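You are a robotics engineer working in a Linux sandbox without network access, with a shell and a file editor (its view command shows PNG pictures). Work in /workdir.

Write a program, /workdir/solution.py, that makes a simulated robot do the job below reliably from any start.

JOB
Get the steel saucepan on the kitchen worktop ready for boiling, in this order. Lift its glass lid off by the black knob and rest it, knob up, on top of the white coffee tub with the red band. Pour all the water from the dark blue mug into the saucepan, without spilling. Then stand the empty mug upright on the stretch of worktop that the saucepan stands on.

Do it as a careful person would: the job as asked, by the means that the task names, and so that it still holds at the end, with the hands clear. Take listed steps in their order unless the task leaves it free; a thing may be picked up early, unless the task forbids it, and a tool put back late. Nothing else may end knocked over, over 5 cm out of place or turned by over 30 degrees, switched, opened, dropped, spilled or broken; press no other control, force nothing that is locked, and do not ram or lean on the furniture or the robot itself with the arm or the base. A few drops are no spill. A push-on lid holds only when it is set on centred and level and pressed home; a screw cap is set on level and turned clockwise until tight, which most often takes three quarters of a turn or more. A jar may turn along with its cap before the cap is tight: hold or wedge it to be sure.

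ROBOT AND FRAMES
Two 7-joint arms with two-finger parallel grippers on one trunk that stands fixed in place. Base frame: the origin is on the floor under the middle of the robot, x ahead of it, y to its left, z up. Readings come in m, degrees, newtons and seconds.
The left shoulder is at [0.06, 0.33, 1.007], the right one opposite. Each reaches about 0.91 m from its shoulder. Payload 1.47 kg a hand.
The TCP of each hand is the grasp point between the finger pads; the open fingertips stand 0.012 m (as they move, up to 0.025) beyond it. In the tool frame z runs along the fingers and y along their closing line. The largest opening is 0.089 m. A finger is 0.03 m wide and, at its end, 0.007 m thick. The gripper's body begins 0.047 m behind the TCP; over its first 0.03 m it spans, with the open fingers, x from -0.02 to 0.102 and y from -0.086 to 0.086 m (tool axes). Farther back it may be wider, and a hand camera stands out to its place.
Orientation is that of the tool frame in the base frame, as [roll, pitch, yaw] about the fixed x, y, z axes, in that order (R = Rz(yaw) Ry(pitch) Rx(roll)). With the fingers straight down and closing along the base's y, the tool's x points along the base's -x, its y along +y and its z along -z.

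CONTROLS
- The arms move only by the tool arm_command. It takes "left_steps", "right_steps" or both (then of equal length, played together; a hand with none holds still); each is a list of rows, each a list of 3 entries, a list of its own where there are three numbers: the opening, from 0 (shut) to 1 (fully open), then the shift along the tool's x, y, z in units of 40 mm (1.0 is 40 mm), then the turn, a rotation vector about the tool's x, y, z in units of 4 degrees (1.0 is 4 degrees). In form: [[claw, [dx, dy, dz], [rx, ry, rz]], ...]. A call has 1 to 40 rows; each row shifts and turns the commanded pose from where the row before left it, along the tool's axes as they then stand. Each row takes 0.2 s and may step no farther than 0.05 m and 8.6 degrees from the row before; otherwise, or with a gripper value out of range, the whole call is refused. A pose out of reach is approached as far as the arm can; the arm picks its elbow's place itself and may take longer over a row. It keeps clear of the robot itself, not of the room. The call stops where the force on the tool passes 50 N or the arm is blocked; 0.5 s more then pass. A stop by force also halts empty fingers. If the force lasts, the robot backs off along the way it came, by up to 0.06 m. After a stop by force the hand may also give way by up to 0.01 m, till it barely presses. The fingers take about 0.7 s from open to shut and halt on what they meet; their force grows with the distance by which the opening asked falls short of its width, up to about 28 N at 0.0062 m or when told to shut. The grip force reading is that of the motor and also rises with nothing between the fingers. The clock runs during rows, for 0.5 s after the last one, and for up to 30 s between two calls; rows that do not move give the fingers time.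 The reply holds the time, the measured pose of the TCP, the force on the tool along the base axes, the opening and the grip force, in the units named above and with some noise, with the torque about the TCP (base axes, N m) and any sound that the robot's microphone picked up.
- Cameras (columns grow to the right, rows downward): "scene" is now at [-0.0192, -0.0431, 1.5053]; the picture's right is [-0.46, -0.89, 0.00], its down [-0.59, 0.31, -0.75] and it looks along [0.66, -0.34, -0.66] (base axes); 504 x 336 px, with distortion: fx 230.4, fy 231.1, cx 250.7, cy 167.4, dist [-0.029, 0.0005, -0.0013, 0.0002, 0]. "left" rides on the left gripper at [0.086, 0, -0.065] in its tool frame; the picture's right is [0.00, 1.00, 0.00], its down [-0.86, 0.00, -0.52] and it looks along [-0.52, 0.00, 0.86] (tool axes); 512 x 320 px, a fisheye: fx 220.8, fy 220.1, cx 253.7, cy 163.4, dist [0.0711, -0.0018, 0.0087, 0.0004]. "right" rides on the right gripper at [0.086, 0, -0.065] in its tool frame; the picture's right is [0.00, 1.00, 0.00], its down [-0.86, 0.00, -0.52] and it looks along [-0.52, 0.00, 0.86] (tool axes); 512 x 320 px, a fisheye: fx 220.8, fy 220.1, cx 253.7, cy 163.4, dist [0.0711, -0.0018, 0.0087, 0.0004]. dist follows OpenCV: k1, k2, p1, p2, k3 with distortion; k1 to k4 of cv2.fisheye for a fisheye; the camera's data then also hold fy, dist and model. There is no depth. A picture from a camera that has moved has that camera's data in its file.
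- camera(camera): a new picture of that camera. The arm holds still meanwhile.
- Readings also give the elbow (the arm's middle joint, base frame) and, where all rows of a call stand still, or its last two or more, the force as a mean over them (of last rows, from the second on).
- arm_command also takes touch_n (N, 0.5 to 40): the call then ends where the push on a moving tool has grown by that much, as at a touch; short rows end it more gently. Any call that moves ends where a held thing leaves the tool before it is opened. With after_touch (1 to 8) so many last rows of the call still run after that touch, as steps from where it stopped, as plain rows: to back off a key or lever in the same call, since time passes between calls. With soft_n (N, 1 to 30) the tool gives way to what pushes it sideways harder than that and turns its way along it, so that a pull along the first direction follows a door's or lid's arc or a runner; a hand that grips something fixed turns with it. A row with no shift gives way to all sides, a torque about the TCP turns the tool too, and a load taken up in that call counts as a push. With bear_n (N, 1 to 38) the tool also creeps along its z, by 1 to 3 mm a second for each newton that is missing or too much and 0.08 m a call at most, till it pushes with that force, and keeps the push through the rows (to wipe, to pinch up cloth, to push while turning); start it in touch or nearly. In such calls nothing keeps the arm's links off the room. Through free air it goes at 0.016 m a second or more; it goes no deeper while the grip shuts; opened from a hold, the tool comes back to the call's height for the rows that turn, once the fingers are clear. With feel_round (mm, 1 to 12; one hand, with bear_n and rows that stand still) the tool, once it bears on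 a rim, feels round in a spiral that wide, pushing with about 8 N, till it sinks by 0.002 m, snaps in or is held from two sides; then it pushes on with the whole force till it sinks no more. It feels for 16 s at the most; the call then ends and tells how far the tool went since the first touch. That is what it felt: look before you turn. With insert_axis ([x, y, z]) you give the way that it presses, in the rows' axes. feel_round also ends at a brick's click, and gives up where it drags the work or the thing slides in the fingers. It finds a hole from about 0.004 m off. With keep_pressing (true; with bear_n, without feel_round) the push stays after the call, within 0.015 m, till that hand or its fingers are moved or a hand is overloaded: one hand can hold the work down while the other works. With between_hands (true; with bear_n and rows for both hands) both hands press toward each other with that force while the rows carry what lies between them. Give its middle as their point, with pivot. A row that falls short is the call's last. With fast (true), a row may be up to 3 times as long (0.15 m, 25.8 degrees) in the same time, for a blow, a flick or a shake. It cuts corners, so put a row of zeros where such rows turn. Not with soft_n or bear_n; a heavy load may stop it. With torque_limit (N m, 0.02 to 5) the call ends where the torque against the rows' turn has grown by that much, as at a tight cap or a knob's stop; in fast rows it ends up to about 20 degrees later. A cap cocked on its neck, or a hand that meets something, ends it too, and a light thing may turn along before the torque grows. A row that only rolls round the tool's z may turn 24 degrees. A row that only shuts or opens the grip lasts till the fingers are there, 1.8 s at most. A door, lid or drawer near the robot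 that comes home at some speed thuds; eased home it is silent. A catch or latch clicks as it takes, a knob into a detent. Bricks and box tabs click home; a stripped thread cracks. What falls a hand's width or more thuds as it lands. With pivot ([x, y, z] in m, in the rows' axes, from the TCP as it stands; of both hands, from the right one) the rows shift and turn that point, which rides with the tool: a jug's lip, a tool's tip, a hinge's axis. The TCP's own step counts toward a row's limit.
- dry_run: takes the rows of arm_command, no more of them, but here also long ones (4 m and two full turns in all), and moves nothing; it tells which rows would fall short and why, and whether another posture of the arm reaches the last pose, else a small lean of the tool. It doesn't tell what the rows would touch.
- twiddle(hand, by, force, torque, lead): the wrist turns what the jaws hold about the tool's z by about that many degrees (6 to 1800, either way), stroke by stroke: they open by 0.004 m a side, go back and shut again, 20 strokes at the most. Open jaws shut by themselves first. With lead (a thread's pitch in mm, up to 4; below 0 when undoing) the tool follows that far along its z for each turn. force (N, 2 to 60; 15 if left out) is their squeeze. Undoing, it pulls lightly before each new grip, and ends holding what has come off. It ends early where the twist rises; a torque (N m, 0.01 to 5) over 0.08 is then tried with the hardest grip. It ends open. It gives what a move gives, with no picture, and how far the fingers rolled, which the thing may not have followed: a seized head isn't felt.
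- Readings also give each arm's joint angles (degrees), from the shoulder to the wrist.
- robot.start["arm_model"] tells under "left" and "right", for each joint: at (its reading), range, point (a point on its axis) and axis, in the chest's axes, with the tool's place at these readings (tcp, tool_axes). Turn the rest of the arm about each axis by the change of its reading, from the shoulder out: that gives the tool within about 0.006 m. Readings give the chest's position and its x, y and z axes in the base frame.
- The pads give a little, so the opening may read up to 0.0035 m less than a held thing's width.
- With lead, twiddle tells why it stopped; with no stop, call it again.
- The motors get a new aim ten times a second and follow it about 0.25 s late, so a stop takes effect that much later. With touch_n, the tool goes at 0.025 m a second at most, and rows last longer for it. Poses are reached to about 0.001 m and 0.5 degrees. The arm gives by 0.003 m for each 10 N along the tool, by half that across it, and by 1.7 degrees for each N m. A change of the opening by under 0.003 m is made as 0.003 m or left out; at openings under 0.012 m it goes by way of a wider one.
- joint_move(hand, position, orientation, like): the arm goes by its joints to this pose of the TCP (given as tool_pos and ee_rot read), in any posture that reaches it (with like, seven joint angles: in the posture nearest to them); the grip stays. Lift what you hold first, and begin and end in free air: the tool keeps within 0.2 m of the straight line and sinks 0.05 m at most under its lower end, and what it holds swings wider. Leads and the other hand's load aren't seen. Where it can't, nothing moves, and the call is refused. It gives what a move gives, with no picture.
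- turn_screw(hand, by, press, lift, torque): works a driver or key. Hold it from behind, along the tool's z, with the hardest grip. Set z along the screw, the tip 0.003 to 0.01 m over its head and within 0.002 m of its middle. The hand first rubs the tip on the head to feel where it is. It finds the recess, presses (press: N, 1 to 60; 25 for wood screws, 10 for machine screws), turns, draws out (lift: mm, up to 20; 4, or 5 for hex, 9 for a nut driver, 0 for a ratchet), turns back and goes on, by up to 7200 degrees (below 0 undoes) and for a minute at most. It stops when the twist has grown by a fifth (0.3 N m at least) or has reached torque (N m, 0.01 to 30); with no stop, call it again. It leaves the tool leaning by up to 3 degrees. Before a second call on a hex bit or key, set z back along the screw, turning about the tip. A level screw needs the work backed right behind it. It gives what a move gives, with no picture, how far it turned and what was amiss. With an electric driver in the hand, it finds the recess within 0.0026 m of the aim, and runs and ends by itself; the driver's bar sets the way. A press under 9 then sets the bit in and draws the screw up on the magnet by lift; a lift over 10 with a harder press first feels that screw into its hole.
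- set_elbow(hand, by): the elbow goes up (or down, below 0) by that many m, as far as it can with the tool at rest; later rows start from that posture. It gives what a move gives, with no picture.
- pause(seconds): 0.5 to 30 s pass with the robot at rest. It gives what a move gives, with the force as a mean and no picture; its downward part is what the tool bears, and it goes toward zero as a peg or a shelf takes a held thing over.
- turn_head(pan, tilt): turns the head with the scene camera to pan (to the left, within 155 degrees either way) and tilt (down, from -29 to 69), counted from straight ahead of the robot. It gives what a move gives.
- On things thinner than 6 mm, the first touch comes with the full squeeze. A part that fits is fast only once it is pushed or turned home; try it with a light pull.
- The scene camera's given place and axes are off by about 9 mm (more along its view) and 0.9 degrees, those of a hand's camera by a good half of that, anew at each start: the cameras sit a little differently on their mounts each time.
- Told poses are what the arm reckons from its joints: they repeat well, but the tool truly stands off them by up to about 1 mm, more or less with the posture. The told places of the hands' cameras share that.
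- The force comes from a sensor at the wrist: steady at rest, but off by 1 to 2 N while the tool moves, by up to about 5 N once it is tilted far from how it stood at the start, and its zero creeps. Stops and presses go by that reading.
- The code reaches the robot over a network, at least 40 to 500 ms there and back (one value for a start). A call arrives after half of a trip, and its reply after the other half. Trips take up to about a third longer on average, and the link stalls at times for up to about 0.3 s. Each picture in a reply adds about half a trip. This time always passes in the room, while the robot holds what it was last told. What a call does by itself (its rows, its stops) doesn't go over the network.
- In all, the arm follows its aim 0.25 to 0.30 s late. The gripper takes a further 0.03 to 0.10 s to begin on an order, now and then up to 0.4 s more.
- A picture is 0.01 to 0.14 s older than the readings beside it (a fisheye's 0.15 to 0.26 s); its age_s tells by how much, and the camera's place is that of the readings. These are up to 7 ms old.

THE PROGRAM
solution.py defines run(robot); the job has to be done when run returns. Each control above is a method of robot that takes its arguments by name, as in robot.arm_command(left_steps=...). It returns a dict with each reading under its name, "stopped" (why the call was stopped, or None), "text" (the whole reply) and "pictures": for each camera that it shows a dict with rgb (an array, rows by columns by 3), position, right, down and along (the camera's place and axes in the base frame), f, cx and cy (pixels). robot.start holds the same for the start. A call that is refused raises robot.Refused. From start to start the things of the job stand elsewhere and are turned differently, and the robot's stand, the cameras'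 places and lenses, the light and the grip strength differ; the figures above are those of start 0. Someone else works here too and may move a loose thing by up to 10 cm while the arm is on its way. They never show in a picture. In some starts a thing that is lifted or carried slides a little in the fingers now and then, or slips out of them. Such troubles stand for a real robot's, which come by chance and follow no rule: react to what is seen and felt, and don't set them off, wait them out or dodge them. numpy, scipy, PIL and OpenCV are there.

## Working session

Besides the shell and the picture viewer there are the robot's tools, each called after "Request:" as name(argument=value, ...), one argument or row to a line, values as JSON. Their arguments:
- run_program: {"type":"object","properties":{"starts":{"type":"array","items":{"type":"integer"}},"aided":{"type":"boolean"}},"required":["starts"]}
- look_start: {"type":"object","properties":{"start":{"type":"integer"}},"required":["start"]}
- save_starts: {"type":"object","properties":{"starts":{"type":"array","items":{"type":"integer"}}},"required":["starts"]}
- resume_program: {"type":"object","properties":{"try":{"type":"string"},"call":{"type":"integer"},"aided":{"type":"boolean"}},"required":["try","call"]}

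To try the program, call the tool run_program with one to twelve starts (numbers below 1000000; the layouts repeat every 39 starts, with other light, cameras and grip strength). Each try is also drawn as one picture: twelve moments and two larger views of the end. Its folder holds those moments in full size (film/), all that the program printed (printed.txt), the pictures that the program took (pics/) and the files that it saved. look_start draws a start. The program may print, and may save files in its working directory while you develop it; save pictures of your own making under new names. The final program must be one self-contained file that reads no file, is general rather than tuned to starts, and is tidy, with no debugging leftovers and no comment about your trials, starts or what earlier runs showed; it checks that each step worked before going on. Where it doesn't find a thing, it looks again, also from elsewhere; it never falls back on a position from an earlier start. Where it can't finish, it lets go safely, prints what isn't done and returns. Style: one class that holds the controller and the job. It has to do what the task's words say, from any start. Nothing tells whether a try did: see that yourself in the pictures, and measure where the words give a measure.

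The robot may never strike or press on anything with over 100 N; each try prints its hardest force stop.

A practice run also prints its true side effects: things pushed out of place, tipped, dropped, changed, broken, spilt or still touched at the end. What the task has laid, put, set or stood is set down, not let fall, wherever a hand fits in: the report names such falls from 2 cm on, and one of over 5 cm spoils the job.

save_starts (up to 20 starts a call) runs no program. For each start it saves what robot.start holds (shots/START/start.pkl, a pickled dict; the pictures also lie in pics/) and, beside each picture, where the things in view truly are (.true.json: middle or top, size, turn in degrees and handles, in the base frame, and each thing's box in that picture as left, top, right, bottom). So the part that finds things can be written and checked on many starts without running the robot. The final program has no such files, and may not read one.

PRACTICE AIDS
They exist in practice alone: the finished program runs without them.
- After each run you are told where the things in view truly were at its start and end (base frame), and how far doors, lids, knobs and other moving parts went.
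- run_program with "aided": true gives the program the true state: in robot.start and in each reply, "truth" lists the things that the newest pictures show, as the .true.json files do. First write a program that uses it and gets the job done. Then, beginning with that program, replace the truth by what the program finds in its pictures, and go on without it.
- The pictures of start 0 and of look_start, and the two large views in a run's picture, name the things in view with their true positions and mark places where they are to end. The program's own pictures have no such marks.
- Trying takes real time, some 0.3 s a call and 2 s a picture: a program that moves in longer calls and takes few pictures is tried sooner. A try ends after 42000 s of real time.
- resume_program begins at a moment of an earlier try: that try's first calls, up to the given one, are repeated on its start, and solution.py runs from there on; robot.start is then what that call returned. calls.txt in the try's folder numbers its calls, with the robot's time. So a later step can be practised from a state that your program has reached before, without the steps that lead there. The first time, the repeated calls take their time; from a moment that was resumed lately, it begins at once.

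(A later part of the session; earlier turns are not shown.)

```bash
cd /workdir && cat src/e_job.py
```

```text
# ---------------------------------------------------------------- the job

FINDERS = {"pan": find_pan, "tub": find_tub, "mug": find_mug}
LOOKOUTS = [(np.array(place), aim(azimuth, pitch)) for place, azimuth, pitch in (
    ((0.36, -0.25, 1.18), 0, 45), ((0.40, -0.36, 1.20), 15, 28), ((0.43, -0.22, 1.20), 0, 25),
    ((0.44, -0.06, 1.20), -25, 30), ((0.44, -0.02, 1.25), 0, 35), ((0.44, -0.17, 1.27), -15, 40),
    ((0.37, -0.43, 1.22), 5, 35))]
WORK_AREA = np.array([0.64, -0.23]), 0.36
LOOKOUT_POSTURE = [0, -50, 5, 140, 0, 40, 0]
HOME = np.array([0.51, -0.06, 1.24]), aim(-10, 60)
HOME_POSTURE = np.array([-2, -3, 39, 83, -19, 78, 48])
LEFT_PARKING = np.array([0.32, 0.33, 1.27])
OVER_PAN_Z = side_grasp((MUG_RIM_Z + MUG_LIFT) * UP, 0)[0][2]
KNOB_OPENING = 0.75
ATTEMPTS = 12
UNDONE = {"lid": "the lid is not on the tub", "water": "the water is not poured", "mug": "the mug is not stood down"}


class SaucepanJob:
    """Controls the robot and does the job. A step that fails raises RuntimeError and is tried afresh."""

    def __init__(self, robot):
        self.robot = robot
        self.readings = dict(robot.start)
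        self.grip = 1.0
        self.mount = None        # how the hand's camera really sits
        self.scene = {}          # where the things last were seen
        self.sightings = []      # views, each with where the mug then stood
        self.lid_axis = UP
        self.handle = None       # azimuth of the mug's handle
        self.held = None         # "lid" or "mug"
        self.hold = None         # its point and axis, in tool axes
        self.held_handle = None  # the points of the held mug's handle, in tool axes
        self.held_width = None
        self.rest = None         # where its point, and with what tool axes, it can be put down
        self.full_weight = -np.inf
        self.done = dict.fromkeys(UNDONE, False)

    # ---- moving

    def pose(self, hand="right"):
        return (np.array(self.readings[hand + "_tool_pos"]),
                Rotation.from_euler("xyz", self.readings[hand + "_ee_rot"], degrees=True).as_matrix())

    def rows(self, poses, hand="right"):
        rows = []
        for (place, axes), (next_place, next_axes) in zip([self.pose(hand)] + poses, poses):
            turn = Rotation.from_matrix(axes.T @ next_axes).as_rotvec(degrees=True)
            rows.append([self.grip if hand == "right" else 1.0,
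                         (axes.T @ (next_place - place) / 0.04).tolist(), (turn / 4).tolist()])
        return rows

    def follow(self, poses, touch=None, hand="right"):
        """Plays the poses, one a row, and lets the arm settle. With touch (N), tells whether it met something."""
        poses = poses + [poses[-1]] * 2
        options = {} if touch is None else {"touch_n": touch}
        for first in range(0, len(poses), 40):
            reply = self.robot.arm_command(**{hand + "_steps": self.rows(poses[first:first + 40], hand)}, **options)
            self.readings.update(reply)
            if DEBUG: self.log(reply)
            if self.slipped() or "left the tool" in (reply["stopped"] or ""):
                raise RuntimeError(f"the {self.held} slipped out of the fingers")
            if reply["stopped"] and touch is not None:
                return True
            if reply["stopped"]:
                raise RuntimeError("the arm was stopped: " + reply["stopped"])
        if np.linalg.norm(self.pose(hand)[0] - poses[-1][0]) > 0.008 or np.trace(self.pose(hand)[1].T @ poses[-1][1]) < 2.995:
            raise RuntimeError("the arm fell short of a pose")
        return False

    def move(self, *goals, gently=False):
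        """Goes straight from goal to goal; a held thing is carried slowly."""
        step, turn = (0.008, 2) if gently else {None: (0.04, 7), "lid": (0.02, 4), "mug": (0.016, 4)}[self.held]
        poses = [self.pose()]
        for goal in goals:
            poses += between(poses[-1], goal, step, turn, eased=bool(self.held))
        self.follow(poses[1:])

    def feel(self, goal, force):
        """Goes slowly toward goal and tells whether something was touched on the way."""
        return self.follow(between(self.pose(), goal, 0.005, 2), touch=force)

    def body(self):
        """The points of the hand and of what it holds, in tool axes."""
        points = [hand_points(self.width())]
        if self.held:
            point, axis = self.hold
            points.append(placed(thing_points(self.held, np.zeros(3)), (point, tipping(UP, axis))))
        if self.held == "mug":
            points.append(self.held_handle)
        return np.vstack(points)

    def travel(self, goal, lowest=0.0):
        """Goes to goal, rising first as far as it takes to pass over the things, and at least to lowest."""
        start, body = self.pose(), self.body()

        def room(poses):
            return clearance(self.scene, np.vstack([placed(body, pose) for pose in poses]), [self.held])

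        wanted = min(0.02, room([start, goal]) - 0.002)
        lowest = max(lowest, min(start[0][2], goal[0][2]))
        for z in [lowest, *np.arange(lowest + 0.015, 1.24, 0.015)]:
            up, over = (shifted(pose, max(0, z - pose[0][2]) * UP) for pose in (start, goal))
            if room(between(up, over, 0.015, 4)) >= wanted:
                self.move(up, over, goal)
                return
        raise RuntimeError("there is no clear way for the hand")

    def repose(self, pose, posture):
        """Goes by the joints to pose, in the posture nearest to the given one."""
        orientation = Rotation.from_matrix(pose[1]).as_euler("xyz", degrees=True)
        self.readings.update(self.robot.joint_move(hand="right", position=pose[0].tolist(),
                                                   orientation=orientation.tolist(), like=posture))
        if DEBUG: self.log(self.readings)

    def go_home(self):
        """Goes to free air and there unwinds the arm in small hops, so that its elbow does not wander."""
        self.travel(HOME)
        angles = np.array(self.readings["right_joint angles"])
        hops = int(abs(HOME_POSTURE - angles).max() / 30)
        for posture in np.linspace(angles, HOME_POSTURE, hops + 1)[1:]:
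            with contextlib.suppress(self.robot.Refused):
                self.repose(HOME, posture.tolist())

    def width(self):
        return self.readings["right_gripper_width"]

    def slipped(self):
        return self.held is not None and self.width() < self.held_width - 0.012

    def set_grip(self, grip):
        self.grip = grip
        self.readings.update(self.robot.arm_command(right_steps=[[grip, [0, 0, 0], [0, 0, 0]]] * 3))

    def weigh(self):
        """The load on the tool (N), with the sensor's offset in it."""
        self.readings.update(self.robot.pause(seconds=0.6))
        return -self.readings["right_ft_force"][2]

    # ---- looking

    def picture(self):
        return self.robot.camera(camera="right")["pictures"]["right"]

    def look(self):
        return make_view(self.picture(), self.mount, self.pose(), self.width())

    def find_all(self, views):
        """Notes whichever of the things these views show."""
        lid = find_lid(views, *WORK_AREA, [PAN_RIM_Z + KNOB_OVER_RING + 0.001])
        for name, point in (("lid", lid and lid[0]), ("pan", lid and at_height(lid[0], PAN_RIM_Z)),
                            ("tub", find_tub(views, *WORK_AREA)), ("mug", find_mug(views, *WORK_AREA))):
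            if point is not None:
                self.scene[name] = point
        if "mug" in self.scene:
            self.sightings += [(view, self.scene["mug"]) for view in views]

    def survey(self):
        """Parks the left arm, learns how the right hand's camera sits, and finds the things."""
        left = self.pose("left")
        self.follow(between(left, (LEFT_PARKING, left[1]), 0.04, 7), hand="left")
        self.repose(LOOKOUTS[0], LOOKOUT_POSTURE)
        shots = []
        for lookout in LOOKOUTS:
            self.move(lookout)
            shots.append((self.picture(), self.pose()))
            if len(shots) >= 4:
                self.mount = find_mount([picture for picture, _ in shots], self.pose())
            if self.mount is not None:
                self.find_all([make_view(picture, self.mount, pose, FULL_OPENING) for picture, pose in shots[-4:]])
            if set(SHAPES) <= set(self.scene):
                return
        raise RuntimeError("not seen: " + ", ".join(sorted(set(SHAPES) - set(self.scene))))

    def seek(self, name, find):
        """Looks from one lookout after another until find makes the thing out in the newest views."""
        self.go_home()
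        views = []
        for lookout in LOOKOUTS:
            self.travel(lookout)
            views.append(self.look())
            found = find(views[-3:], *WORK_AREA) if len(views) >= 3 else None
            if found is not None:
                return found
        raise RuntimeError(f"the {name} is not to be seen")

    def see(self, name, view):
        """Finds a thing in one view, near where it last was, and notes its place; tells how far it has moved."""
        old = self.scene[name]
        if name == "lid":
            point, axis = find_lid([view], old, 0.12, [old[2]]) or (None, None)
        else:
            point = FINDERS[name]([view], old, 0.13)
        if point is None:
            raise RuntimeError(f"the {name} is not where it was")
        if name == "lid":
            self.lid_axis = axis if angle_between(axis, UP) > 4 else UP
            if level_distance(old, self.scene["pan"]) < 0.01:
                self.scene["pan"] = at_height(point, PAN_RIM_Z)
        self.scene[name] = point
        if DEBUG: print("see", name, point)
        return np.linalg.norm(point - old)

    def renew(self, name, view):
        """Like see, but looks round for a thing that this view does not show."""
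        try:
            return self.see(name, view)
        except RuntimeError:
            self.scene[name] = self.seek(name, FINDERS[name])
            return np.inf

    # ---- taking and putting down

    def take(self, name, grasp, standoff, opening, widths, stray):
        """Grips a thing. grasp() is the pose for its newest place; it may be found stray away from the plan."""
        planned = self.scene[name]
        self.grip = opening
        for _ in range(3):
            self.travel(backed_off(grasp(), standoff))
            moved = self.see(name, self.look())
            if np.linalg.norm(self.scene[name] - planned) > stray:
                raise RuntimeError(f"the {name} has been moved")
            if moved < 0.012:
                break
        self.move(backed_off(grasp(), standoff - 0.015))
        try:
            if self.feel(grasp(), 4):
                raise RuntimeError(f"the hand met something on its way to the {name}")
            self.check_between_fingers(name)
            self.set_grip(0.0)
            if not widths[0] < self.width() < widths[1]:
                raise RuntimeError(f"the fingers missed the {name}")
        except RuntimeError:
            self.set_grip(opening)
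            self.move(backed_off(self.pose(), standoff))
            raise
        place, axes = self.pose()
        self.rest = self.scene[name], axes
        self.held, self.held_width = name, self.width()
        self.hold = axes.T @ (self.scene[name] - place), axes.T @ (self.lid_axis if name == "lid" else UP)
        if name == "mug":
            self.held_handle = (handle_points(self.scene["mug"], self.handle) - place) @ axes

    def check_between_fingers(self, name):
        """Makes sure by a last look that the thing has stayed where the hand now is."""
        found = self.fit_held(name, self.look(), self.scene[name], self.lid_axis if name == "lid" else UP)
        if found is None or np.linalg.norm(found[0] - self.scene[name]) > 0.008:
            raise RuntimeError(f"the {name} is not between the fingers")

    def fit_held(self, name, view, point, axis):
        if name == "lid":
            return fit_lid([view], point, np.array([0.005, 0.005, 0.002]))
        return fit_held_mug(view, point, axis, self.pose()[1][:, 1])

    def measure_hold(self):
        """Sees how the held thing now lies in the fingers, since it may slide; gives the view."""
        view, (place, axes) = self.look(), self.pose()
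        found = self.fit_held(self.held, view, place + axes @ self.hold[0], axes @ self.hold[1])
        if found is None:
            raise RuntimeError(f"the {self.held} is not to be made out in the hand")
        self.hold = axes.T @ (found[0] - place), axes.T @ found[1]
        if DEBUG: print("hold", self.hold[0] * 1000, angle_between(found[1], UP))
        return view

    def holding_at(self, point, axes):
        """The tool pose, turned about like axes, in which the held thing is upright with its point there."""
        axes = tipping(axes @ self.hold[1], UP) @ axes
        return point - axes @ self.hold[0], axes

    def put_down(self, goal, opening, standoff, force=3):
        """Lowers the held thing from just above goal until it stands, lets go, and draws back."""
        if not self.feel(shifted(goal, -0.012 * UP), force):
            raise RuntimeError(f"the {self.held} did not come to rest where it should")
        self.release(opening, standoff)

    def release(self, opening, standoff):
        self.scene[self.held] = placed(self.hold[0], self.pose())
        self.held = None
        self.set_grip(opening)
        self.move(backed_off(self.pose(), standoff), gently=True)

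    def put_back(self):
        """Stands the held thing on its resting place, lowering it by feel since it may have slid."""
        self.move(shifted(self.pose(), 0.02 * UP), gently=True)
        with contextlib.suppress(RuntimeError):
            self.measure_hold()
        goal = self.holding_at(*self.rest)
        self.travel(shifted(goal, np.clip(self.pose()[0][2] - goal[0][2], 0.02, MUG_SLIDE) * UP))
        self.put_down(goal, 1.0, SIDE_STANDOFF)

    def recover(self):
        """After a failed step: puts down what is still held, and opens the hand once it is empty."""
        for _ in range(3):
            if self.held and not self.slipped():
                try:
                    self.put_back()
                except RuntimeError as trouble:
                    print("While putting back:", trouble)
        if self.slipped():
            self.held = None
            self.move(shifted(self.pose(), np.clip(1.16 - self.pose()[0][2], 0, 0.1) * UP))
        if not self.held:
            self.set_grip(1.0)

    def insist(self, step):
        """Repeats a step until it tells that it is done. It is told whether it has just failed."""
        failed = False
        for _ in range(ATTEMPTS):
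            try:
                if step(failed):
                    return
                failed = False
            except (RuntimeError, self.robot.Refused) as trouble:
                print("Trying again:", trouble)
                failed = True
                self.recover()
                if self.held:
                    raise
        raise RuntimeError("too many attempts")

    # ---- the lid

    def lid_step(self, again):
        """Tells whether the lid lies level and centred on the tub; if it does not, carries it there."""
        self.done["lid"] = False
        if again:
            heights = np.arange(WORKTOP_Z + 0.03, TUB_TOP_Z + 0.07, 0.007)
            self.scene["lid"], self.lid_axis = self.seek("lid", lambda *search: find_lid(*search, heights))
            self.renew("tub", self.look())
        if level_distance(self.scene["lid"], self.scene["tub"]) < TUB_R:
            self.done["lid"] = self.lid_on_tub()
        if not self.done["lid"]:
            self.carry_lid()
        return self.done["lid"]

    def carry_lid(self):
        """Takes the lid by its knob, looks where the tub now is, and lowers the lid onto it by feel."""
        on_tub = self.scene["tub"] + KNOB_OVER_FOOT * UP
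        for azimuth, pitch in ((-10, 32), (0, 32), (5, 24), (10, 16), (-30, 32), (-45, 45), (20, 45), (0, 60)):
            def grasp():
                return knob_grasp(self.scene["lid"], self.lid_axis, azimuth, pitch)

            if (in_reach(shifted(knob_grasp(on_tub, UP, azimuth, pitch), 0.025 * UP))
                    and hand_room(self.scene, grasp(), KNOB_STANDOFF, 0.05, ["lid"]) > 0.005):
                break
        else:
            raise RuntimeError("the lid or the tub is out of reach")
        self.take("lid", grasp, KNOB_STANDOFF, KNOB_OPENING, (0.028, 0.042), 0.13)
        self.move(shifted(self.pose(), HOVER * UP), gently=True)
        self.measure_hold()
        axes = aim(azimuth, pitch)
        lookout = at_height(self.scene["lid"], on_tub[2] + 0.025)
        gap = level_distance(lookout, on_tub)
        self.travel(self.holding_at(lookout, axes))
        if gap < 0.15:
            self.travel(self.holding_at(on_tub + 0.025 * UP - 0.18 * heading(azimuth), axes))
        self.see("tub", self.look())
        on_tub = self.scene["tub"] + KNOB_OVER_FOOT * UP
        self.travel(self.holding_at(on_tub + 0.025 * UP, axes))
        self.measure_hold()
        self.move(self.holding_at(on_tub + 0.018 * UP, axes), gently=True)
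        self.put_down(self.holding_at(on_tub, axes), KNOB_OPENING, KNOB_STANDOFF, 4)

    def lid_on_tub(self):
        """Looks from the front of the tub at whether the lid lies level and centred on it."""
        self.grip = 1.0
        self.travel((self.scene["tub"] + 0.09 * UP - 0.17 * heading(-15), aim(-15, 25)))
        view = self.look()
        self.see("tub", view)
        self.scene["lid"] = at_height(self.scene["lid"], TUB_TOP_Z + KNOB_OVER_FOOT)
        self.see("lid", view)
        off = self.scene["lid"] - self.scene["tub"] - KNOB_OVER_FOOT * UP
        if DEBUG: print("lid off", off, self.lid_axis)
        return np.hypot(*off[:2]) < 0.018 and abs(off[2]) < 0.01 and angle_between(self.lid_axis, UP) < 10

    # ---- the mug

    def look_down_on_mug(self):
        """Finds the mug, its handle, the worktop's edge and the clutter round it from straight above."""
        for azimuth in (-15, -15, 10, -40):
            place = at_height(self.scene["mug"], 1.18) - 0.035 * heading(azimuth)
            poses = [(place, aim(azimuth, pitch)) for pitch in (55, 45, 35, 25)]
            self.travel(next((pose for pose in poses if in_reach(pose)), poses[-1]))
            view = self.look()
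            if self.renew("mug", view) > 0.03:
                continue
            mug = self.scene["mug"]
            self.handle = find_handle(view, mug)
            edge = self.scene.get("edge") or find_front_edge(view, mug, [self.scene["pan"], self.scene["tub"]])
            if self.handle is not None and edge is not None:
                self.scene["edge"] = edge
                self.sightings.append((view, mug))
                clutter = find_clutter(self.sightings, mug)
                self.scene["clutter"] = KDTree(clutter[depth_inside(self.scene, clutter) > 0])
                return view
        raise RuntimeError("the mug's handle or the worktop's edge is not to be seen")

    def turn_mug(self):
        """Takes the mug from above and turns it, just off the worktop, so that its handle points away."""
        mug = self.scene["mug"]
        plan = plan_turn(self.scene, mug, self.handle, 45) or plan_turn(self.scene, mug, self.handle, 55)
        if plan is None:
            raise RuntimeError("there is no room to take the mug")
        spot, (first, last) = plan
        if DEBUG: print("turn", plan)
        self.take("mug", lambda: top_grasp(self.scene["mug"], first), TOP_STANDOFF, 1.0, (0.068, 0.084), 0.008)
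        lifted = shifted(self.pose(), 0.008 * UP)
        place, axes = shifted(lifted, (spot - mug) * [1, 1, 0])
        self.move(lifted, (place, axes), gently=True)
        self.move((place, spin(UP, last - first) @ axes))
        self.put_down(shifted(self.pose(), -0.008 * UP), 1.0, TOP_STANDOFF)

    def mug_step(self, again):
        """Turns the mug if it has to, else pours from it and stands it down; tells when all that is done."""
        if again:
            self.go_home()
        view = self.look_down_on_mug()
        mug = self.scene["mug"]
        if self.done["water"] and depth_inside(self.scene, mug) > MUG_FOOT_R:
            self.done["mug"] = level_distance(mug, self.scene["pan"]) < 0.26
        if self.done["mug"]:
            return True
        self.renew("pan", view)
        merits = side_merits(self.scene, mug, self.handle, side_rooms(self.scene, mug), 52)
        if not np.isfinite(merits.max()):
            self.turn_mug()
            self.go_home()
            return False
        azimuth = SIDE_AZIMUTHS[np.argmax(merits)]
        handle_off = wrap(self.handle - azimuth)
        if DEBUG: print("side", azimuth, handle_off)
        self.take("mug", lambda: side_grasp(self.scene["mug"], azimuth), SIDE_STANDOFF, 1.0, (0.068, 0.084), 0.008)
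        self.move(shifted(self.pose(), HOVER * UP), gently=True)
        self.measure_hold()
        self.hover_by_pan(handle_off)
        if not self.done["water"]:
            poses = self.plan_pour()
            self.full_weight = max(self.full_weight, self.weigh())
            self.pour(self.aim_pour(poses))
            self.hover_by_pan(handle_off, OVER_PAN_Z)
            lighter = self.full_weight - self.weigh()
            if DEBUG: print("lighter", lighter, self.full_weight)
            if lighter < 0.15:
                raise RuntimeError("the mug has not grown lighter")
            self.done["water"] = True
        goal = self.holding_at(*self.rest)
        self.move(shifted(goal, 0.012 * UP), gently=True)
        self.put_down(goal, 1.0, SIDE_STANDOFF)
        return False

    def hover_by_pan(self, handle_off, lowest=0.0):
        """Brings the mug over a free place by the pan, so low that it would land still held if it slid."""
        stand = plan_stand(self.scene, self.rest[0], handle_off)
        if stand is None:
            raise RuntimeError("there is no free place for the mug")
        spot, axes = stand[0], aim(stand[1], 10)
        self.travel(self.holding_at(spot + HOVER * UP, axes), lowest)
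        self.rest = spot, axes
        self.measure_hold()

    def plan_pour(self):
        """Pouring poses that the arm can follow and that keep clear of the other things."""
        rim, axis = self.hold
        if rim @ axis < 0.03 or rim[2] - (rim @ axis) * axis[2] > 0.015:
            raise RuntimeError("the mug has slid too far in the fingers to pour from it")
        pan, body = self.scene["pan"], self.body()
        for offset in (-12, 0, -25, 12):
            poses = pouring_poses(pan, azimuth_of(pan - SHOULDER) + offset, self.hold, body)
            swept = np.vstack([placed(body, pose) for pose in poses[::9] + [peeking_pose(pan, poses)]])
            if (clearance(self.scene, swept, ["mug", "pan"]) > 0.01
                    and not self.robot.dry_run(right_steps=self.rows(poses[::9])).get("right hand would fall short")):
                return poses
        raise RuntimeError("there is no room to pour")

    def aim_pour(self, poses):
        """Tips the mug a little, looks past it at whether the pan is still there, and renews the pouring poses."""
        for _ in range(3):
            self.travel(peeking_pose(self.scene["pan"], poses), OVER_PAN_Z)
            view = self.measure_hold()
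            place, axes = self.pose()
            view["light"] = behind_mug(view, "light", place + axes @ self.hold[0], axes @ self.hold[1])
            moved = self.see("pan", view)
            poses = self.plan_pour()
            if moved < 0.015:
                return poses
        raise RuntimeError("the pan does not stay in its place")

    def pour(self, poses):
        """Empties the held mug into the pan in one even turn, brisk enough that no water runs down its side."""
        self.move(poses[PEEK_TILT])
        try:
            self.follow(poses[PEEK_TILT + 3::3])
            self.robot.pause(seconds=2)
            self.measure_hold()
            if angle_between(self.pose()[1] @ self.hold[1], UP) < 100:
                raise RuntimeError("the mug has not tipped far enough")
        finally:
            if not self.slipped():
                reached = np.argmax([np.trace(self.pose()[1].T @ axes) for _, axes in poses])
                self.follow([shifted(pose, 0.005 * UP) for pose in poses[reached::-5]])

    # ---- the whole

    def log(self, reply):
        r = self.readings
        print("%.0f" % r["time_s"], r["right_tool_pos"], "F", r["right_ft_force"], "w", r["right_gripper_width"],
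              [int(a) for a in r["right_joint angles"]], "E", np.round(r["right_elbow"], 2), (reply.get("stopped") or "")[:60], file=LOG)

    def run(self):
        try:
            self.survey()
            for step in (self.lid_step, self.mug_step, self.lid_step):
                self.insist(step)
            self.travel(HOME)
        except (RuntimeError, self.robot.Refused) as trouble:
            print("Giving up:", trouble)
        undone = [UNDONE[name] for name, done in self.done.items() if not done]
        print("Not done: " + "; ".join(undone) if undone else "Done.")


def run(robot):
    SaucepanJob(robot).run()
```

```bash
cd /workdir && cat src/a_head.py src/b_vision.py
```

```text
"""Gets the saucepan ready for boiling: lid onto the tub, water into the pan, mug back down.

The right arm does the work and looks through its own camera. All things are round, so each is
found by matching circles of its size to the pictures, and is looked at again before it is touched.
Lengths are in m and angles in degrees. A pose is a pair of a position and a rotation matrix.
"""
import contextlib
import itertools

import cv2
import numpy as np
from scipy.ndimage import map_coordinates, maximum_filter, minimum_filter, uniform_filter1d
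from scipy.optimize import least_squares
from scipy.spatial import KDTree
from scipy.spatial.transform import Rotation

# Sizes of the things.
WORKTOP_Z = 0.91
PAN_RIM_Z, PAN_R, PAN_INNER_R = WORKTOP_Z + 0.083, 0.0755, 0.068
TUB_TOP_Z, TUB_R, TUB_FOOT_R = WORKTOP_Z + 0.191, 0.078, 0.066
BAND_LOW_Z, BAND_HIGH_Z, BAND_R = WORKTOP_Z + 0.133, WORKTOP_Z + 0.178, 0.073
KNOB_R, LID_R, LID_GLASS_R = 0.0175, 0.0765, 0.0673
KNOB_OVER_RING, KNOB_OVER_FOOT = 0.0335, 0.0445
MUG_HEIGHT, MUG_R, MUG_INNER_R, MUG_FOOT_R, MUG_HANDLE_REACH = 0.098, 0.040, 0.0371, 0.035, 0.079
MUG_RIM_Z = WORKTOP_Z + MUG_HEIGHT
MUG_SLIDE = 0.066  # as far as the mug can slide down through the fingers and still be held

# Each thing as upright cones round its point (the middle of its top or knob): z from, z to, radius from, radius to.
SHAPES = {"pan": [(WORKTOP_Z - PAN_RIM_Z, 0, PAN_R - 0.004, PAN_R)],
          "tub": [(WORKTOP_Z - TUB_TOP_Z, 0, TUB_FOOT_R, TUB_R - 0.002), (-0.01, 0, TUB_R, TUB_R)],
          "lid": [(-KNOB_OVER_FOOT, -0.02, LID_R, LID_R), (-0.02, 0.006, KNOB_R, KNOB_R)],
          "mug": [(-MUG_HEIGHT, 0, MUG_FOOT_R, MUG_R)]}

# The right arm: its shoulder, the way from the TCP back and aside to the wrist, and the arm's stretched length.
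SHOULDER = np.array([0.06, -0.33, 1.007])
WRIST_BACK, WRIST_ASIDE, ARM_LENGTH = 0.247, 0.076, 0.649
FULL_OPENING = 0.0888
UP = np.array([0.0, 0.0, 1.0])
AZIMUTHS = np.arange(-180, 180, 2.0)


# ---------------------------------------------------------------- geometry

def unit(vectors):
    return vectors / (np.linalg.norm(vectors, axis=-1, keepdims=True) + 1e-12)


def heading(azimuth):
    """The level unit vector, or vectors, at this azimuth."""
    angle = np.radians(azimuth)
    return np.stack([np.cos(angle), np.sin(angle), 0 * angle], axis=-1)


def azimuth_of(vector):
    return np.degrees(np.arctan2(vector[1], vector[0]))


def wrap(angle):
    return (angle + 180) % 360 - 180


def spin(axis, angle):
    return Rotation.from_rotvec(unit(axis) * np.radians(angle)).as_matrix()


def tipping(old, new):
    """The shortest rotation that takes one direction to another."""
    return spin(np.cross(old, new), angle_between(old, new))


def angle_between(a, b):
    return np.degrees(np.arccos(np.clip(unit(a) @ unit(b), -1, 1)))


def aim(azimuth, pitch):
    """Tool axes with the fingers toward azimuth, pitched down, and the camera on top."""
    side = heading(azimuth - 90)
    along = spin(side, -pitch) @ heading(azimuth)
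    return np.column_stack([np.cross(side, along), side, along])


def at_height(point, z):
    return np.array([point[0], point[1], z])


def level_distance(a, b):
    return np.hypot(a[..., 0] - b[..., 0], a[..., 1] - b[..., 1])


def spokes(count):
    return heading(np.arange(count) * 360 / count)


def grid(middle, reach, step, heights):
    """Points within reach of middle along x and y, as an array of x by y by height by 3."""
    offsets = np.arange(-reach, reach + step / 2, step)
    return np.stack(np.meshgrid(middle[0] + offsets, middle[1] + offsets, heights, indexing="ij"), axis=-1)


def shifted(pose, shift):
    return pose[0] + shift, pose[1]


def placed(points, pose):
    """Points given in the axes of pose, in the base frame."""
    return pose[0] + points @ pose[1].T


def between(start, goal, step, turn, eased=False):
    """Poses on the straight way to goal, at most step and turn apart; eased ones start and end slowly."""
    swing = Rotation.from_matrix(start[1].T @ goal[1]).as_rotvec()
    length = max(np.linalg.norm(goal[0] - start[0]) / step, np.degrees(np.linalg.norm(swing)) / turn)
    parts = np.linspace(0, 1, int(length * (1.5 if eased else 1)) + 2)[1:]
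    if eased:
        parts = parts ** 2 * (3 - 2 * parts)
    return [(start[0] + part * (goal[0] - start[0]), start[1] @ Rotation.from_rotvec(part * swing).as_matrix())
            for part in parts]


def box_skin(x, y, z, step):
    """Points on the faces of a box, given its span along each axis."""
    lines = [np.linspace(a, b, int(abs(b - a) / step) + 2) for a, b in (x, y, z)]
    points = np.stack(np.meshgrid(*lines, indexing="ij"), axis=-1)
    on_skin = np.ones(points.shape[:3], bool)
    on_skin[1:-1, 1:-1, 1:-1] = False
    return points[on_skin]


def finger_boxes(opening):
    """Pads, finger roots and knuckles as boxes in tool axes. The tips advance as the hand shuts."""
    half = opening / 2
    lead = np.interp(opening, [0, 0.035, 0.08, FULL_OPENING], [0.013, 0.0115, 0.004, 0])
    return [box for s in (-1, 1) for box in (
        ((-0.015, 0.015), (s * half, s * (half + 0.0095)), (-0.026 + lead, 0.012 + lead)),
        ((-0.016, 0.016), (s * half, s * (half + 0.020)), (-0.040, -0.020 + lead)),
        ((-0.018, 0.018), (s * half, s * (half + 0.042)), (-0.080, -0.036 + lead)))]


def hand_points(opening, step=0.012):
    """The skin of the gripper, its camera and the wrist, in tool axes."""
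    boxes = finger_boxes(opening) + [((-0.022, 0.022), (-0.05, 0.05), (-0.070, -0.047)),
                                     ((-0.038, 0.038), (-0.05, 0.05), (-0.150, -0.070)),
                                     ((-0.042, 0.042), (-0.042, 0.042), (-0.290, -0.150)),
                                     ((0.068, 0.104), (-0.02, 0.02), (-0.090, -0.052))]
    return np.vstack([box_skin(*box, step) for box in boxes])


# ---------------------------------------------------------------- pictures

def camera_of(picture, mount):
    """A picture's camera, corrected by mount: a shift and a rotation vector in its own axes."""
    axes = np.array([picture["right"], picture["down"], picture["along"]])
    return {"at": np.array(picture["position"]) + mount[:3] @ axes,
            "axes": Rotation.from_rotvec(mount[3:]).as_matrix().T @ axes,
            "focal": np.array([picture["f"], picture["fy"]]),
            "middle": np.array([picture["cx"], picture["cy"]]),
            "lens": np.r_[picture["dist"][3::-1], 1.0]}


def project(camera, points):
    """The pixels at which the fisheye shows these points."""
    local = (points - camera["at"]) @ camera["axes"].T
    off_axis = np.hypot(local[..., 0], local[..., 1]) + 1e-12
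    angle = np.arctan2(off_axis, local[..., 2])
    scale = angle * np.polyval(camera["lens"], angle ** 2) / off_axis
    return camera["middle"] + camera["focal"] * local[..., :2] * scale[..., None]


def pixel_values(image, pixels):
    return map_coordinates(image, [pixels[..., 1], pixels[..., 0]], order=1, cval=np.nan)


def seen(view, channel, points):
    """What a channel of the view shows at these points; NaN where they are out of sight."""
    return pixel_values(view[channel], project(view, points))


def make_view(picture, mount, tool, opening):
    """The camera with its picture as channels, in which plain grey worktop is about zero."""
    view = camera_of(picture, mount)
    rgb = cv2.GaussianBlur(picture["rgb"].astype(np.float32), (0, 0), 0.6) + 6
    rows, columns = np.indices(rgb.shape[:2])
    columns, rows = columns - view["middle"][0], rows - view["middle"][1]
    hidden = ((np.hypot(columns, rows) > 252) | (rows > 142)).astype(np.uint8)
    for box in finger_boxes(opening):
        corners = tool[0] + np.array(list(itertools.product(*box))) @ tool[1].T
        cv2.fillConvexPoly(hidden, cv2.convexHull(project(view, corners).astype(np.int32)), 1)
    hidden = cv2.dilate(hidden, np.ones((5, 5), np.uint8)) > 0
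    greyish = ~hidden & (rgb.min(axis=2) > 0.7 * rgb.max(axis=2)) & (rgb.min(axis=2) > 40)
    rgb /= np.median(rgb[greyish], axis=0) if greyish.any() else rgb.mean()
    rgb[hidden] = np.nan
    red, green, blue = np.log(rgb).transpose(2, 0, 1)
    view.update(grey=rgb.mean(axis=2), light=np.log(rgb.mean(axis=2)), white=rgb.min(axis=2),
                red=red - np.maximum(green, blue), blue=blue - red,
                colour=np.log(rgb.max(axis=2) / rgb.min(axis=2)))
    return view


def behind_mug(view, channel, rim, axis):
    """A channel of the view with the mug blanked out."""
    outline = np.vstack([0.045 * spokes(16) + z * UP for z in (0.003, -MUG_HEIGHT)])
    pixels = project(view, placed(outline, (rim, tipping(UP, axis))))
    return cv2.fillConvexPoly(view[channel].copy(), cv2.convexHull(pixels.astype(np.int32)), np.nan)


def edge_normals(camera, points, tangents, outward):
    """The pixels of outline points and the outline's outward normals there."""
    pixels = project(camera, points)
    normals = unit(project(camera, points + 1e-4 * tangents) - pixels)[:, ::-1] * [1, -1]
    away = project(camera, points + 1e-4 * outward) - pixels
    return pixels, normals * np.sign(np.sum(normals * away, axis=1))[:, None]


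def nearest_edges(image, pixels, normals, reach, rise):
    """The steepest step along each normal, and its height. rise: +1 brighter outside, -1 darker, 0 either."""
    offsets = np.arange(-reach - 0.75, reach + 0.8, 0.25)
    profile = pixel_values(image, pixels[:, None] + normals[:, None] * offsets[:, None])
    steps = profile[:, 6:] - profile[:, :-6]
    rise = np.reshape(rise, (-1, 1))
    steps = np.nan_to_num(np.where(rise == 0, abs(steps), rise * steps))
    best = np.argmax(steps * (1 - 0.5 * (offsets[3:-3] / reach) ** 2), axis=1)
    heights = np.where(np.isnan(profile).any(axis=1), np.nan, steps[np.arange(len(best)), best])
    return pixels + normals * offsets[best + 3, None], heights


def finger_outline():
    """Points on the edges of the open fingers that the camera sees, with tangents and outward directions."""
    points, tangents, outward = [], [], []
    for s in (-1, 1):
        y = s * FULL_OPENING / 2
        for a, b, count, out in (
                ((0.0141, y + s * 0.003, 0.0118), (0.0141, y + s * 0.0065, 0.0118), 4, (0, 0, 1)),
                ((0.011, y, 0.0107), (-0.011, y, 0.0107), 10, (0, -s, 0)),
                ((-0.0141, y, 0.007), (-0.0141, y, -0.016), 10, (0, -s, 0)),
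                ((0.0141, y + s * 0.0085, 0.008), (0.0141, y + s * 0.0085, 0.0), 5, (0, s, 0)),
                ((0.0141, y + s * 0.0095, -0.007), (0.0141, y + s * 0.0095, -0.017), 5, (0, s, 0))):
            points += list(np.linspace(a, b, count))
            tangents += [np.subtract(b, a)] * count
            outward += [out] * count
    return np.array(points), unit(np.array(tangents)), np.array(outward, float)


def find_mount(pictures, tool):
    """How the camera really sits, from the open fingers in the mean of pictures; the last was taken at tool."""
    image = np.mean([picture["rgb"].mean(axis=2) for picture in pictures], axis=0)
    image = np.log(cv2.GaussianBlur(image, (0, 0), 0.6) + 60)
    points, tangents, outward = (part @ tool[1].T for part in finger_outline())
    points += tool[0]
    told = camera_of(pictures[-1], np.zeros(6))
    normals = edge_normals(told, points, tangents, outward)[1]
    shifts = grid((0, 0), 0.018, 0.0012, np.arange(-0.024, 0.025, 0.003)).reshape(-1, 3)
    pixels = project(told, points - (shifts @ told["axes"])[:, None])
    contrast = pixel_values(image, pixels + 3 * normals) - pixel_values(image, pixels - 3 * normals)
    mount = np.r_[shifts[np.argmax(np.nansum(contrast, axis=1))], 0, 0, 0]
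    doubt = np.repeat([0.02, 0.014], 3)
    for reach in (5, 3, 2):
        pixels, normals = edge_normals(camera_of(pictures[-1], mount), points, tangents, outward)
        edges, heights = nearest_edges(image, pixels, normals, reach, 1)
        sharp = heights > 0.02

        def misses(x):
            return np.sum((project(camera_of(pictures[-1], x), points) - edges) * normals, axis=1)[sharp]

        mount = mount + least_squares(lambda change: np.r_[misses(mount + change), (mount + change) / doubt],
                                      np.zeros(6), loss="soft_l1", x_scale=0.001).x
    return mount if np.sum(abs(misses(mount)) < 1) > 0.75 * len(points) else None


def fit_circles(views, channel, circles, guess, reaches, doubt=0.05):
    """Moves a model's parameters until its circles lie on edges in the views.

    circles(parameters) lists (middle, axis, radius, rise, arc); arc is +1 for the side near the camera,
    -1 for the far side, 0 for all of it. doubt is how far each parameter may stray from the guess.
    Returns the parameters and the share of the visible outline that has an edge on it.
    """
    def outline(x):
        parts = []
        for middle, axis, radius, rise, arc in circles(x):
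            out = spokes(60) @ tipping(UP, axis).T
            parts.append((middle + radius * out, np.cross(unit(axis), out), out, np.full(60, rise), np.full(60, arc)))
        return [np.concatenate(part) for part in zip(*parts)]

    x = guess = np.array(guess, float)
    for reach in reaches:
        points, tangents, outward, rise, arc = outline(x)
        matches, visible = [], 0
        for view in views:
            pixels, normals = edge_normals(view, points, tangents, outward)
            edges, heights = nearest_edges(view[channel], pixels, normals, reach, rise)
            usable = ~np.isnan(heights) & (arc * np.sum(outward * unit(view["at"] - points), axis=1) >= 0)
            visible += usable.sum()
            matches.append((view, edges, normals, usable & (heights > 0.05)))

        def misses(y):
            moved = outline(y)[0]
            return np.concatenate([np.sum((project(view, moved) - edges) * normals, axis=1)[found]
                                   for view, edges, normals, found in matches])

        x = x + least_squares(lambda change: np.r_[misses(x + change) * 4 / reach, (x + change - guess) / doubt],
                              np.zeros(len(x)), loss="cauchy", x_scale=0.01).x
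    return x, np.sum(abs(misses(x)) < 1.2) / max(visible, 25)


def peaks(places, scores, count, floor):
    """The places of the highest local maxima of scores, best first."""
    top = (scores == maximum_filter(scores, 7)) & (scores > floor)
    return places[top][np.argsort(-scores[top])[:count]]


def evidence(values, limit):
    """The mean of values along the last axis, each capped at limit, with unseen ones as zero."""
    return np.nan_to_num(np.clip(values, -limit, limit)).mean(axis=-1) / limit


def ring_step(view, channel, places, inner, outer, count=20):
    """How much brighter the channel is on an inner than on an outer circle round each place."""
    return (seen(view, channel, places[..., None, :] + inner * spokes(count))
            - seen(view, channel, places[..., None, :] + outer * spokes(count)))


def facing(view, places, radius, z, spread=50):
    """Points at height z on the side of upright cylinders that faces the camera."""
    toward = np.degrees(np.arctan2(view["at"][1] - places[..., 1], view["at"][0] - places[..., 0]))
    return places[..., None, :] * [1, 1, 0] + z * UP + radius * heading(toward[..., None] + np.linspace(-spread, spread, 5))


def middle_value(values):
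    values = np.array(values)[~np.isnan(values)]
    return np.median(values) if len(values) else np.nan
```

```bash
cd /workdir && cat src/c_find.py
```

```text
# ---------------------------------------------------------------- finding the things

def axis_of(parameters):
    return unit(np.array([parameters[3], parameters[4], 1.0]))


def lid_circles(x):
    knob, axis = x[:3], axis_of(x)
    ring = knob - KNOB_OVER_RING * axis
    return [(knob + 0.004 * axis, axis, KNOB_R - 0.001, 1, -1), (knob - 0.004 * axis, axis, KNOB_R - 0.001, 1, 1),
            (ring, axis, LID_GLASS_R, 1, 0), (ring - 0.002 * axis, axis, LID_R, 0, 0)]


def fit_lid(views, knob, slack):
    """The knob's middle and the lid's axis, given about where the knob is; None if no lid is there."""
    knob = fit_circles(views, "grey", lambda x: lid_circles(np.r_[x, 0, 0])[:2], knob, (6, 3, 2), slack)[0]
    leans = grid((0, 0), 0.75, 0.03, [1.0])[:, :, 0]
    axes = unit(leans)[..., None, :]
    out = unit(spokes(40) - axes * np.sum(spokes(40) * axes, axis=-1, keepdims=True))
    scores = 0
    for view in views:
        glass, steel, rim, beyond = (seen(view, "light", knob - KNOB_OVER_RING * axes + radius * out)
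                                     for radius in (LID_GLASS_R - 0.002, LID_GLASS_R + 0.002, LID_R - 0.003, LID_R + 0.002))
        scores = scores + evidence(steel - glass, 0.3) + evidence(abs(rim - beyond), 0.3)
    fits = [fit_circles(views, "grey", lid_circles, np.r_[knob, lean[:2]], (3, 2, 2), np.r_[slack, 0.05, 0.05])
            for lean in [UP, *peaks(leans, scores, 2, 0)]]
    x, share = max(fits, key=lambda fit: fit[1])
    if DEBUG: print("  lid", x, [round(f[1], 2) for f in fits])
    return (x[:3], axis_of(x)) if share > 0.6 else None


def find_lid(views, near, reach, heights):
    """Looks for a dark knob at one of these heights with the lid's steel ring round it."""
    places = grid(near, reach, 0.004, heights)
    shades = np.array([seen(view, "light", places) for view in views])
    dark = np.sum(shades < -0.45, axis=0) >= min(2, len(views))
    scores = np.zeros(dark.shape)
    for view in views:
        steps = -ring_step(view, "light", places[dark], 0.009, 0.025, 8)
        scores[dark] += (evidence(steps, 0.6) + evidence(np.sort(steps, axis=-1)[:, :2], 0.6)) / 2 / len(views)
    slack = np.array([0.01, 0.01, 0.001 if len(heights) == 1 else 0.01])
    for knob in peaks(places, scores, 4, 0.3):
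        if DEBUG: print("  knob", knob, scores[(places == knob).all(-1)])
        lid = fit_lid(views, knob, slack)
        if lid:
            return lid
    return None


def tub_circles(x):
    return [(at_height(x, TUB_TOP_Z), UP, TUB_R - 0.001, -1, -1), (at_height(x, BAND_HIGH_Z), UP, BAND_R + 0.0025, -1, 1),
            (at_height(x, BAND_LOW_Z), UP, BAND_R - 0.002, 1, 1)]


def find_tub(views, near, reach):
    """Looks for a red band with white below it; gives the middle of the tub's top."""
    places = grid(near, reach, 0.005, [TUB_TOP_Z])[:, :, 0]
    scores = 0
    for view in views:
        band = np.fmin(*(seen(view, "red", facing(view, places, BAND_R, BAND_LOW_Z + dz)) for dz in (0.008, 0.026)))
        wall = seen(view, "white", facing(view, places, BAND_R - 0.002, BAND_LOW_Z - 0.010))
        top = seen(view, "white", places[..., None, :] + 0.055 * spokes(8))
        scores = scores + evidence(np.minimum(band / 0.8, wall / 1.0), 1) * (2 + evidence(top - 0.8, 0.3)) / 3 / len(views)
    for place in peaks(places, scores, 3, 0.3):
        x, share = fit_circles(views, "white", tub_circles, place[:2], (8, 5, 3, 2))
        if DEBUG: print("  tub", x, scores[(places == place).all(-1)], share)
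        if share > 0.45:
            return at_height(x, TUB_TOP_Z)
    return None


def find_mug(views, near, reach):
    """Looks for an upright mug, white inside and dark blue outside; gives the middle of its rim."""
    places = grid(near, reach, 0.0025, [MUG_RIM_Z])[:, :, 0]
    scores = np.mean([evidence(ring_step(view, "light", places, MUG_INNER_R - 0.004, MUG_R - 0.001), 0.5)
                      for view in views], axis=0)
    for place in peaks(places, scores, 4, 0.3):
        x, share = fit_circles(views, "grey", lambda x: [(x, UP, MUG_INNER_R, -1, 0)], place, (4, 2, 2),
                               np.array([0.01, 0.01, 0.001]))
        light = middle_value([seen(view, "light", facing(view, x, MUG_R - 0.001, x[2] - 0.004)) for view in views])
        blue = middle_value([seen(view, "blue", x + (MUG_R - 0.001) * spokes(24)) for view in views])
        if DEBUG: print("  mug", x, scores[(places == place).all(-1)], share, light, blue)
        if share > 0.6 and light < -0.25 and blue > 0.02:
            return x
    return None


def fit_held_mug(view, rim, axis, closing):
    """The rim's middle and the axis of the mug in the hand, where it may have slid or swung; None if unseen."""
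    ahead = unit(np.cross(closing, axis))
    frame = np.column_stack([ahead, np.cross(axis, ahead), axis])
    tries = np.stack(np.meshgrid(np.arange(-0.02, 0.031, 0.0015), 0, np.arange(-MUG_SLIDE, 0.017, 0.0015),
                                 np.arange(-0.5, 0.51, 0.1), 0), axis=-1).squeeze()
    axes = unit(tries[..., 3:] @ frame.T[:2] + axis)[..., None, :]
    out = spokes(24) @ frame.T
    out = unit(out - axes * np.sum(out * axes, axis=-1, keepdims=True))
    inside, on_rim = (seen(view, "light", rim + (tries[..., :3] @ frame.T)[..., None, :] + radius * out)
                      for radius in (MUG_INNER_R - 0.002, MUG_R - 0.001))
    scores = evidence(inside - on_rim, 0.8) - 0.25 * abs(tries[..., 3])

    def circles(x):
        return [(rim + frame @ x[:3], frame @ axis_of(x), MUG_INNER_R, -1, 0)]

    fits = [fit_circles([view], "grey", circles, guess, (6, 4, 2, 2)) for guess in peaks(tries, scores, 4, -1)]
    x, share = max(fits, key=lambda fit: fit[1] - 0.5 * abs(fit[0][3]))
    if DEBUG: print("  held mug", x, share)
    return circles(x)[0][:2] if share > 0.6 else None


def find_pan(views, near, reach):
    """Looks for the two edges of the open pan's steel rim; gives its middle.

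    Steps are averaged along the arc before they count, which cancels the worktop's speckle.
    """
    places = grid(near, reach, 0.002, [PAN_RIM_Z])[:, :, 0]
    scores = 0
    for view, radius in itertools.product(views, (PAN_INNER_R, PAN_R)):
        steps = ring_step(view, "light", places, radius - 0.002, radius + 0.002, 72)
        in_sight = np.maximum(np.mean(~np.isnan(steps), axis=-1), 0.4)
        steps = uniform_filter1d(np.nan_to_num(np.clip(steps, -0.3, 0.3)), 7, mode="wrap")
        scores = scores + evidence(abs(steps), 0.15) / in_sight / (2 * len(views))
    if DEBUG: print("  pan", [(p[:2], round(float(scores[(places == p).all(-1)][0]), 2)) for p in peaks(places, scores, 3, 0.2)])
    return next(iter(peaks(places, scores, 1, 0.68)), None)


def find_handle(view, mug):
    """The azimuth at which a dark bar stands out from the mug, seen from above; None if there is none."""
    spans = np.linspace((0.047, 0.018), (0.072, 0.026), 8)
    out = heading(AZIMUTHS)[:, None]
    points = mug + spans[:, :1] * out - spans[:, 1:] * UP
    aside = 0.011 * unit(np.cross(points - view["at"], out))
    left, on, right = (seen(view, "light", points + s * aside) for s in (-1, 0, 1))
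    scores = evidence(np.minimum(left, right) - on, 0.7)
    return AZIMUTHS[np.argmax(scores)] if scores.max() > 0.3 else None


def find_front_edge(view, mug, others):
    """The worktop's edge near the mug, seen from above, as a point on it and the inward direction."""
    depths = np.arange(0.0, 0.25, 0.003)
    inward = heading(AZIMUTHS)[:, None, None]
    along = np.cross(inward, UP) * np.linspace(-0.14, 0.14, 36)[:, None]
    points = at_height(mug, WORKTOP_Z) - depths[:, None, None] * inward + along
    steps = seen(view, "red", points - 0.005 * inward) - seen(view, "red", points + 0.005 * inward)
    scores = evidence(steps, 0.15)
    for thing in others:
        scores[np.sum((thing - points[:, :, 0]) * inward[:, 0], axis=-1) < 0.03] = 0
    i, j = np.unravel_index(np.argmax(scores), scores.shape)
    if DEBUG: print("  edge", AZIMUTHS[i], depths[j], scores[i, j], np.sort(scores[abs(wrap(AZIMUTHS - AZIMUTHS[i])) > 15].ravel())[-1])
    return (points[i, j].mean(axis=0), inward[i, 0, 0]) if scores[i, j] > 0.2 else None


def find_clutter(sightings, near):
    """Points over the worktop that look strongly coloured in every view, as does the worktop under them.

    sightings pairs each view with where the mug then stood, since it hides what lies behind it.
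    """
    places = grid(near, 0.27, 0.006, WORKTOP_Z + np.array([0.003, 0.03, 0.055, 0.08, 0.105]))
    colours = np.array([pixel_values(behind_mug(view, "colour", mug, UP), project(view, places))
                        for view, mug in sightings])
    filled = (np.sum(colours > 0.75, axis=0) >= 2) & ~np.any(colours <= 0.3, axis=0)
    filled = minimum_filter(filled, (2, 2, 1))
    return places[filled & maximum_filter(filled[:, :, :1], (5, 5, 1))]


DEBUG = True
```

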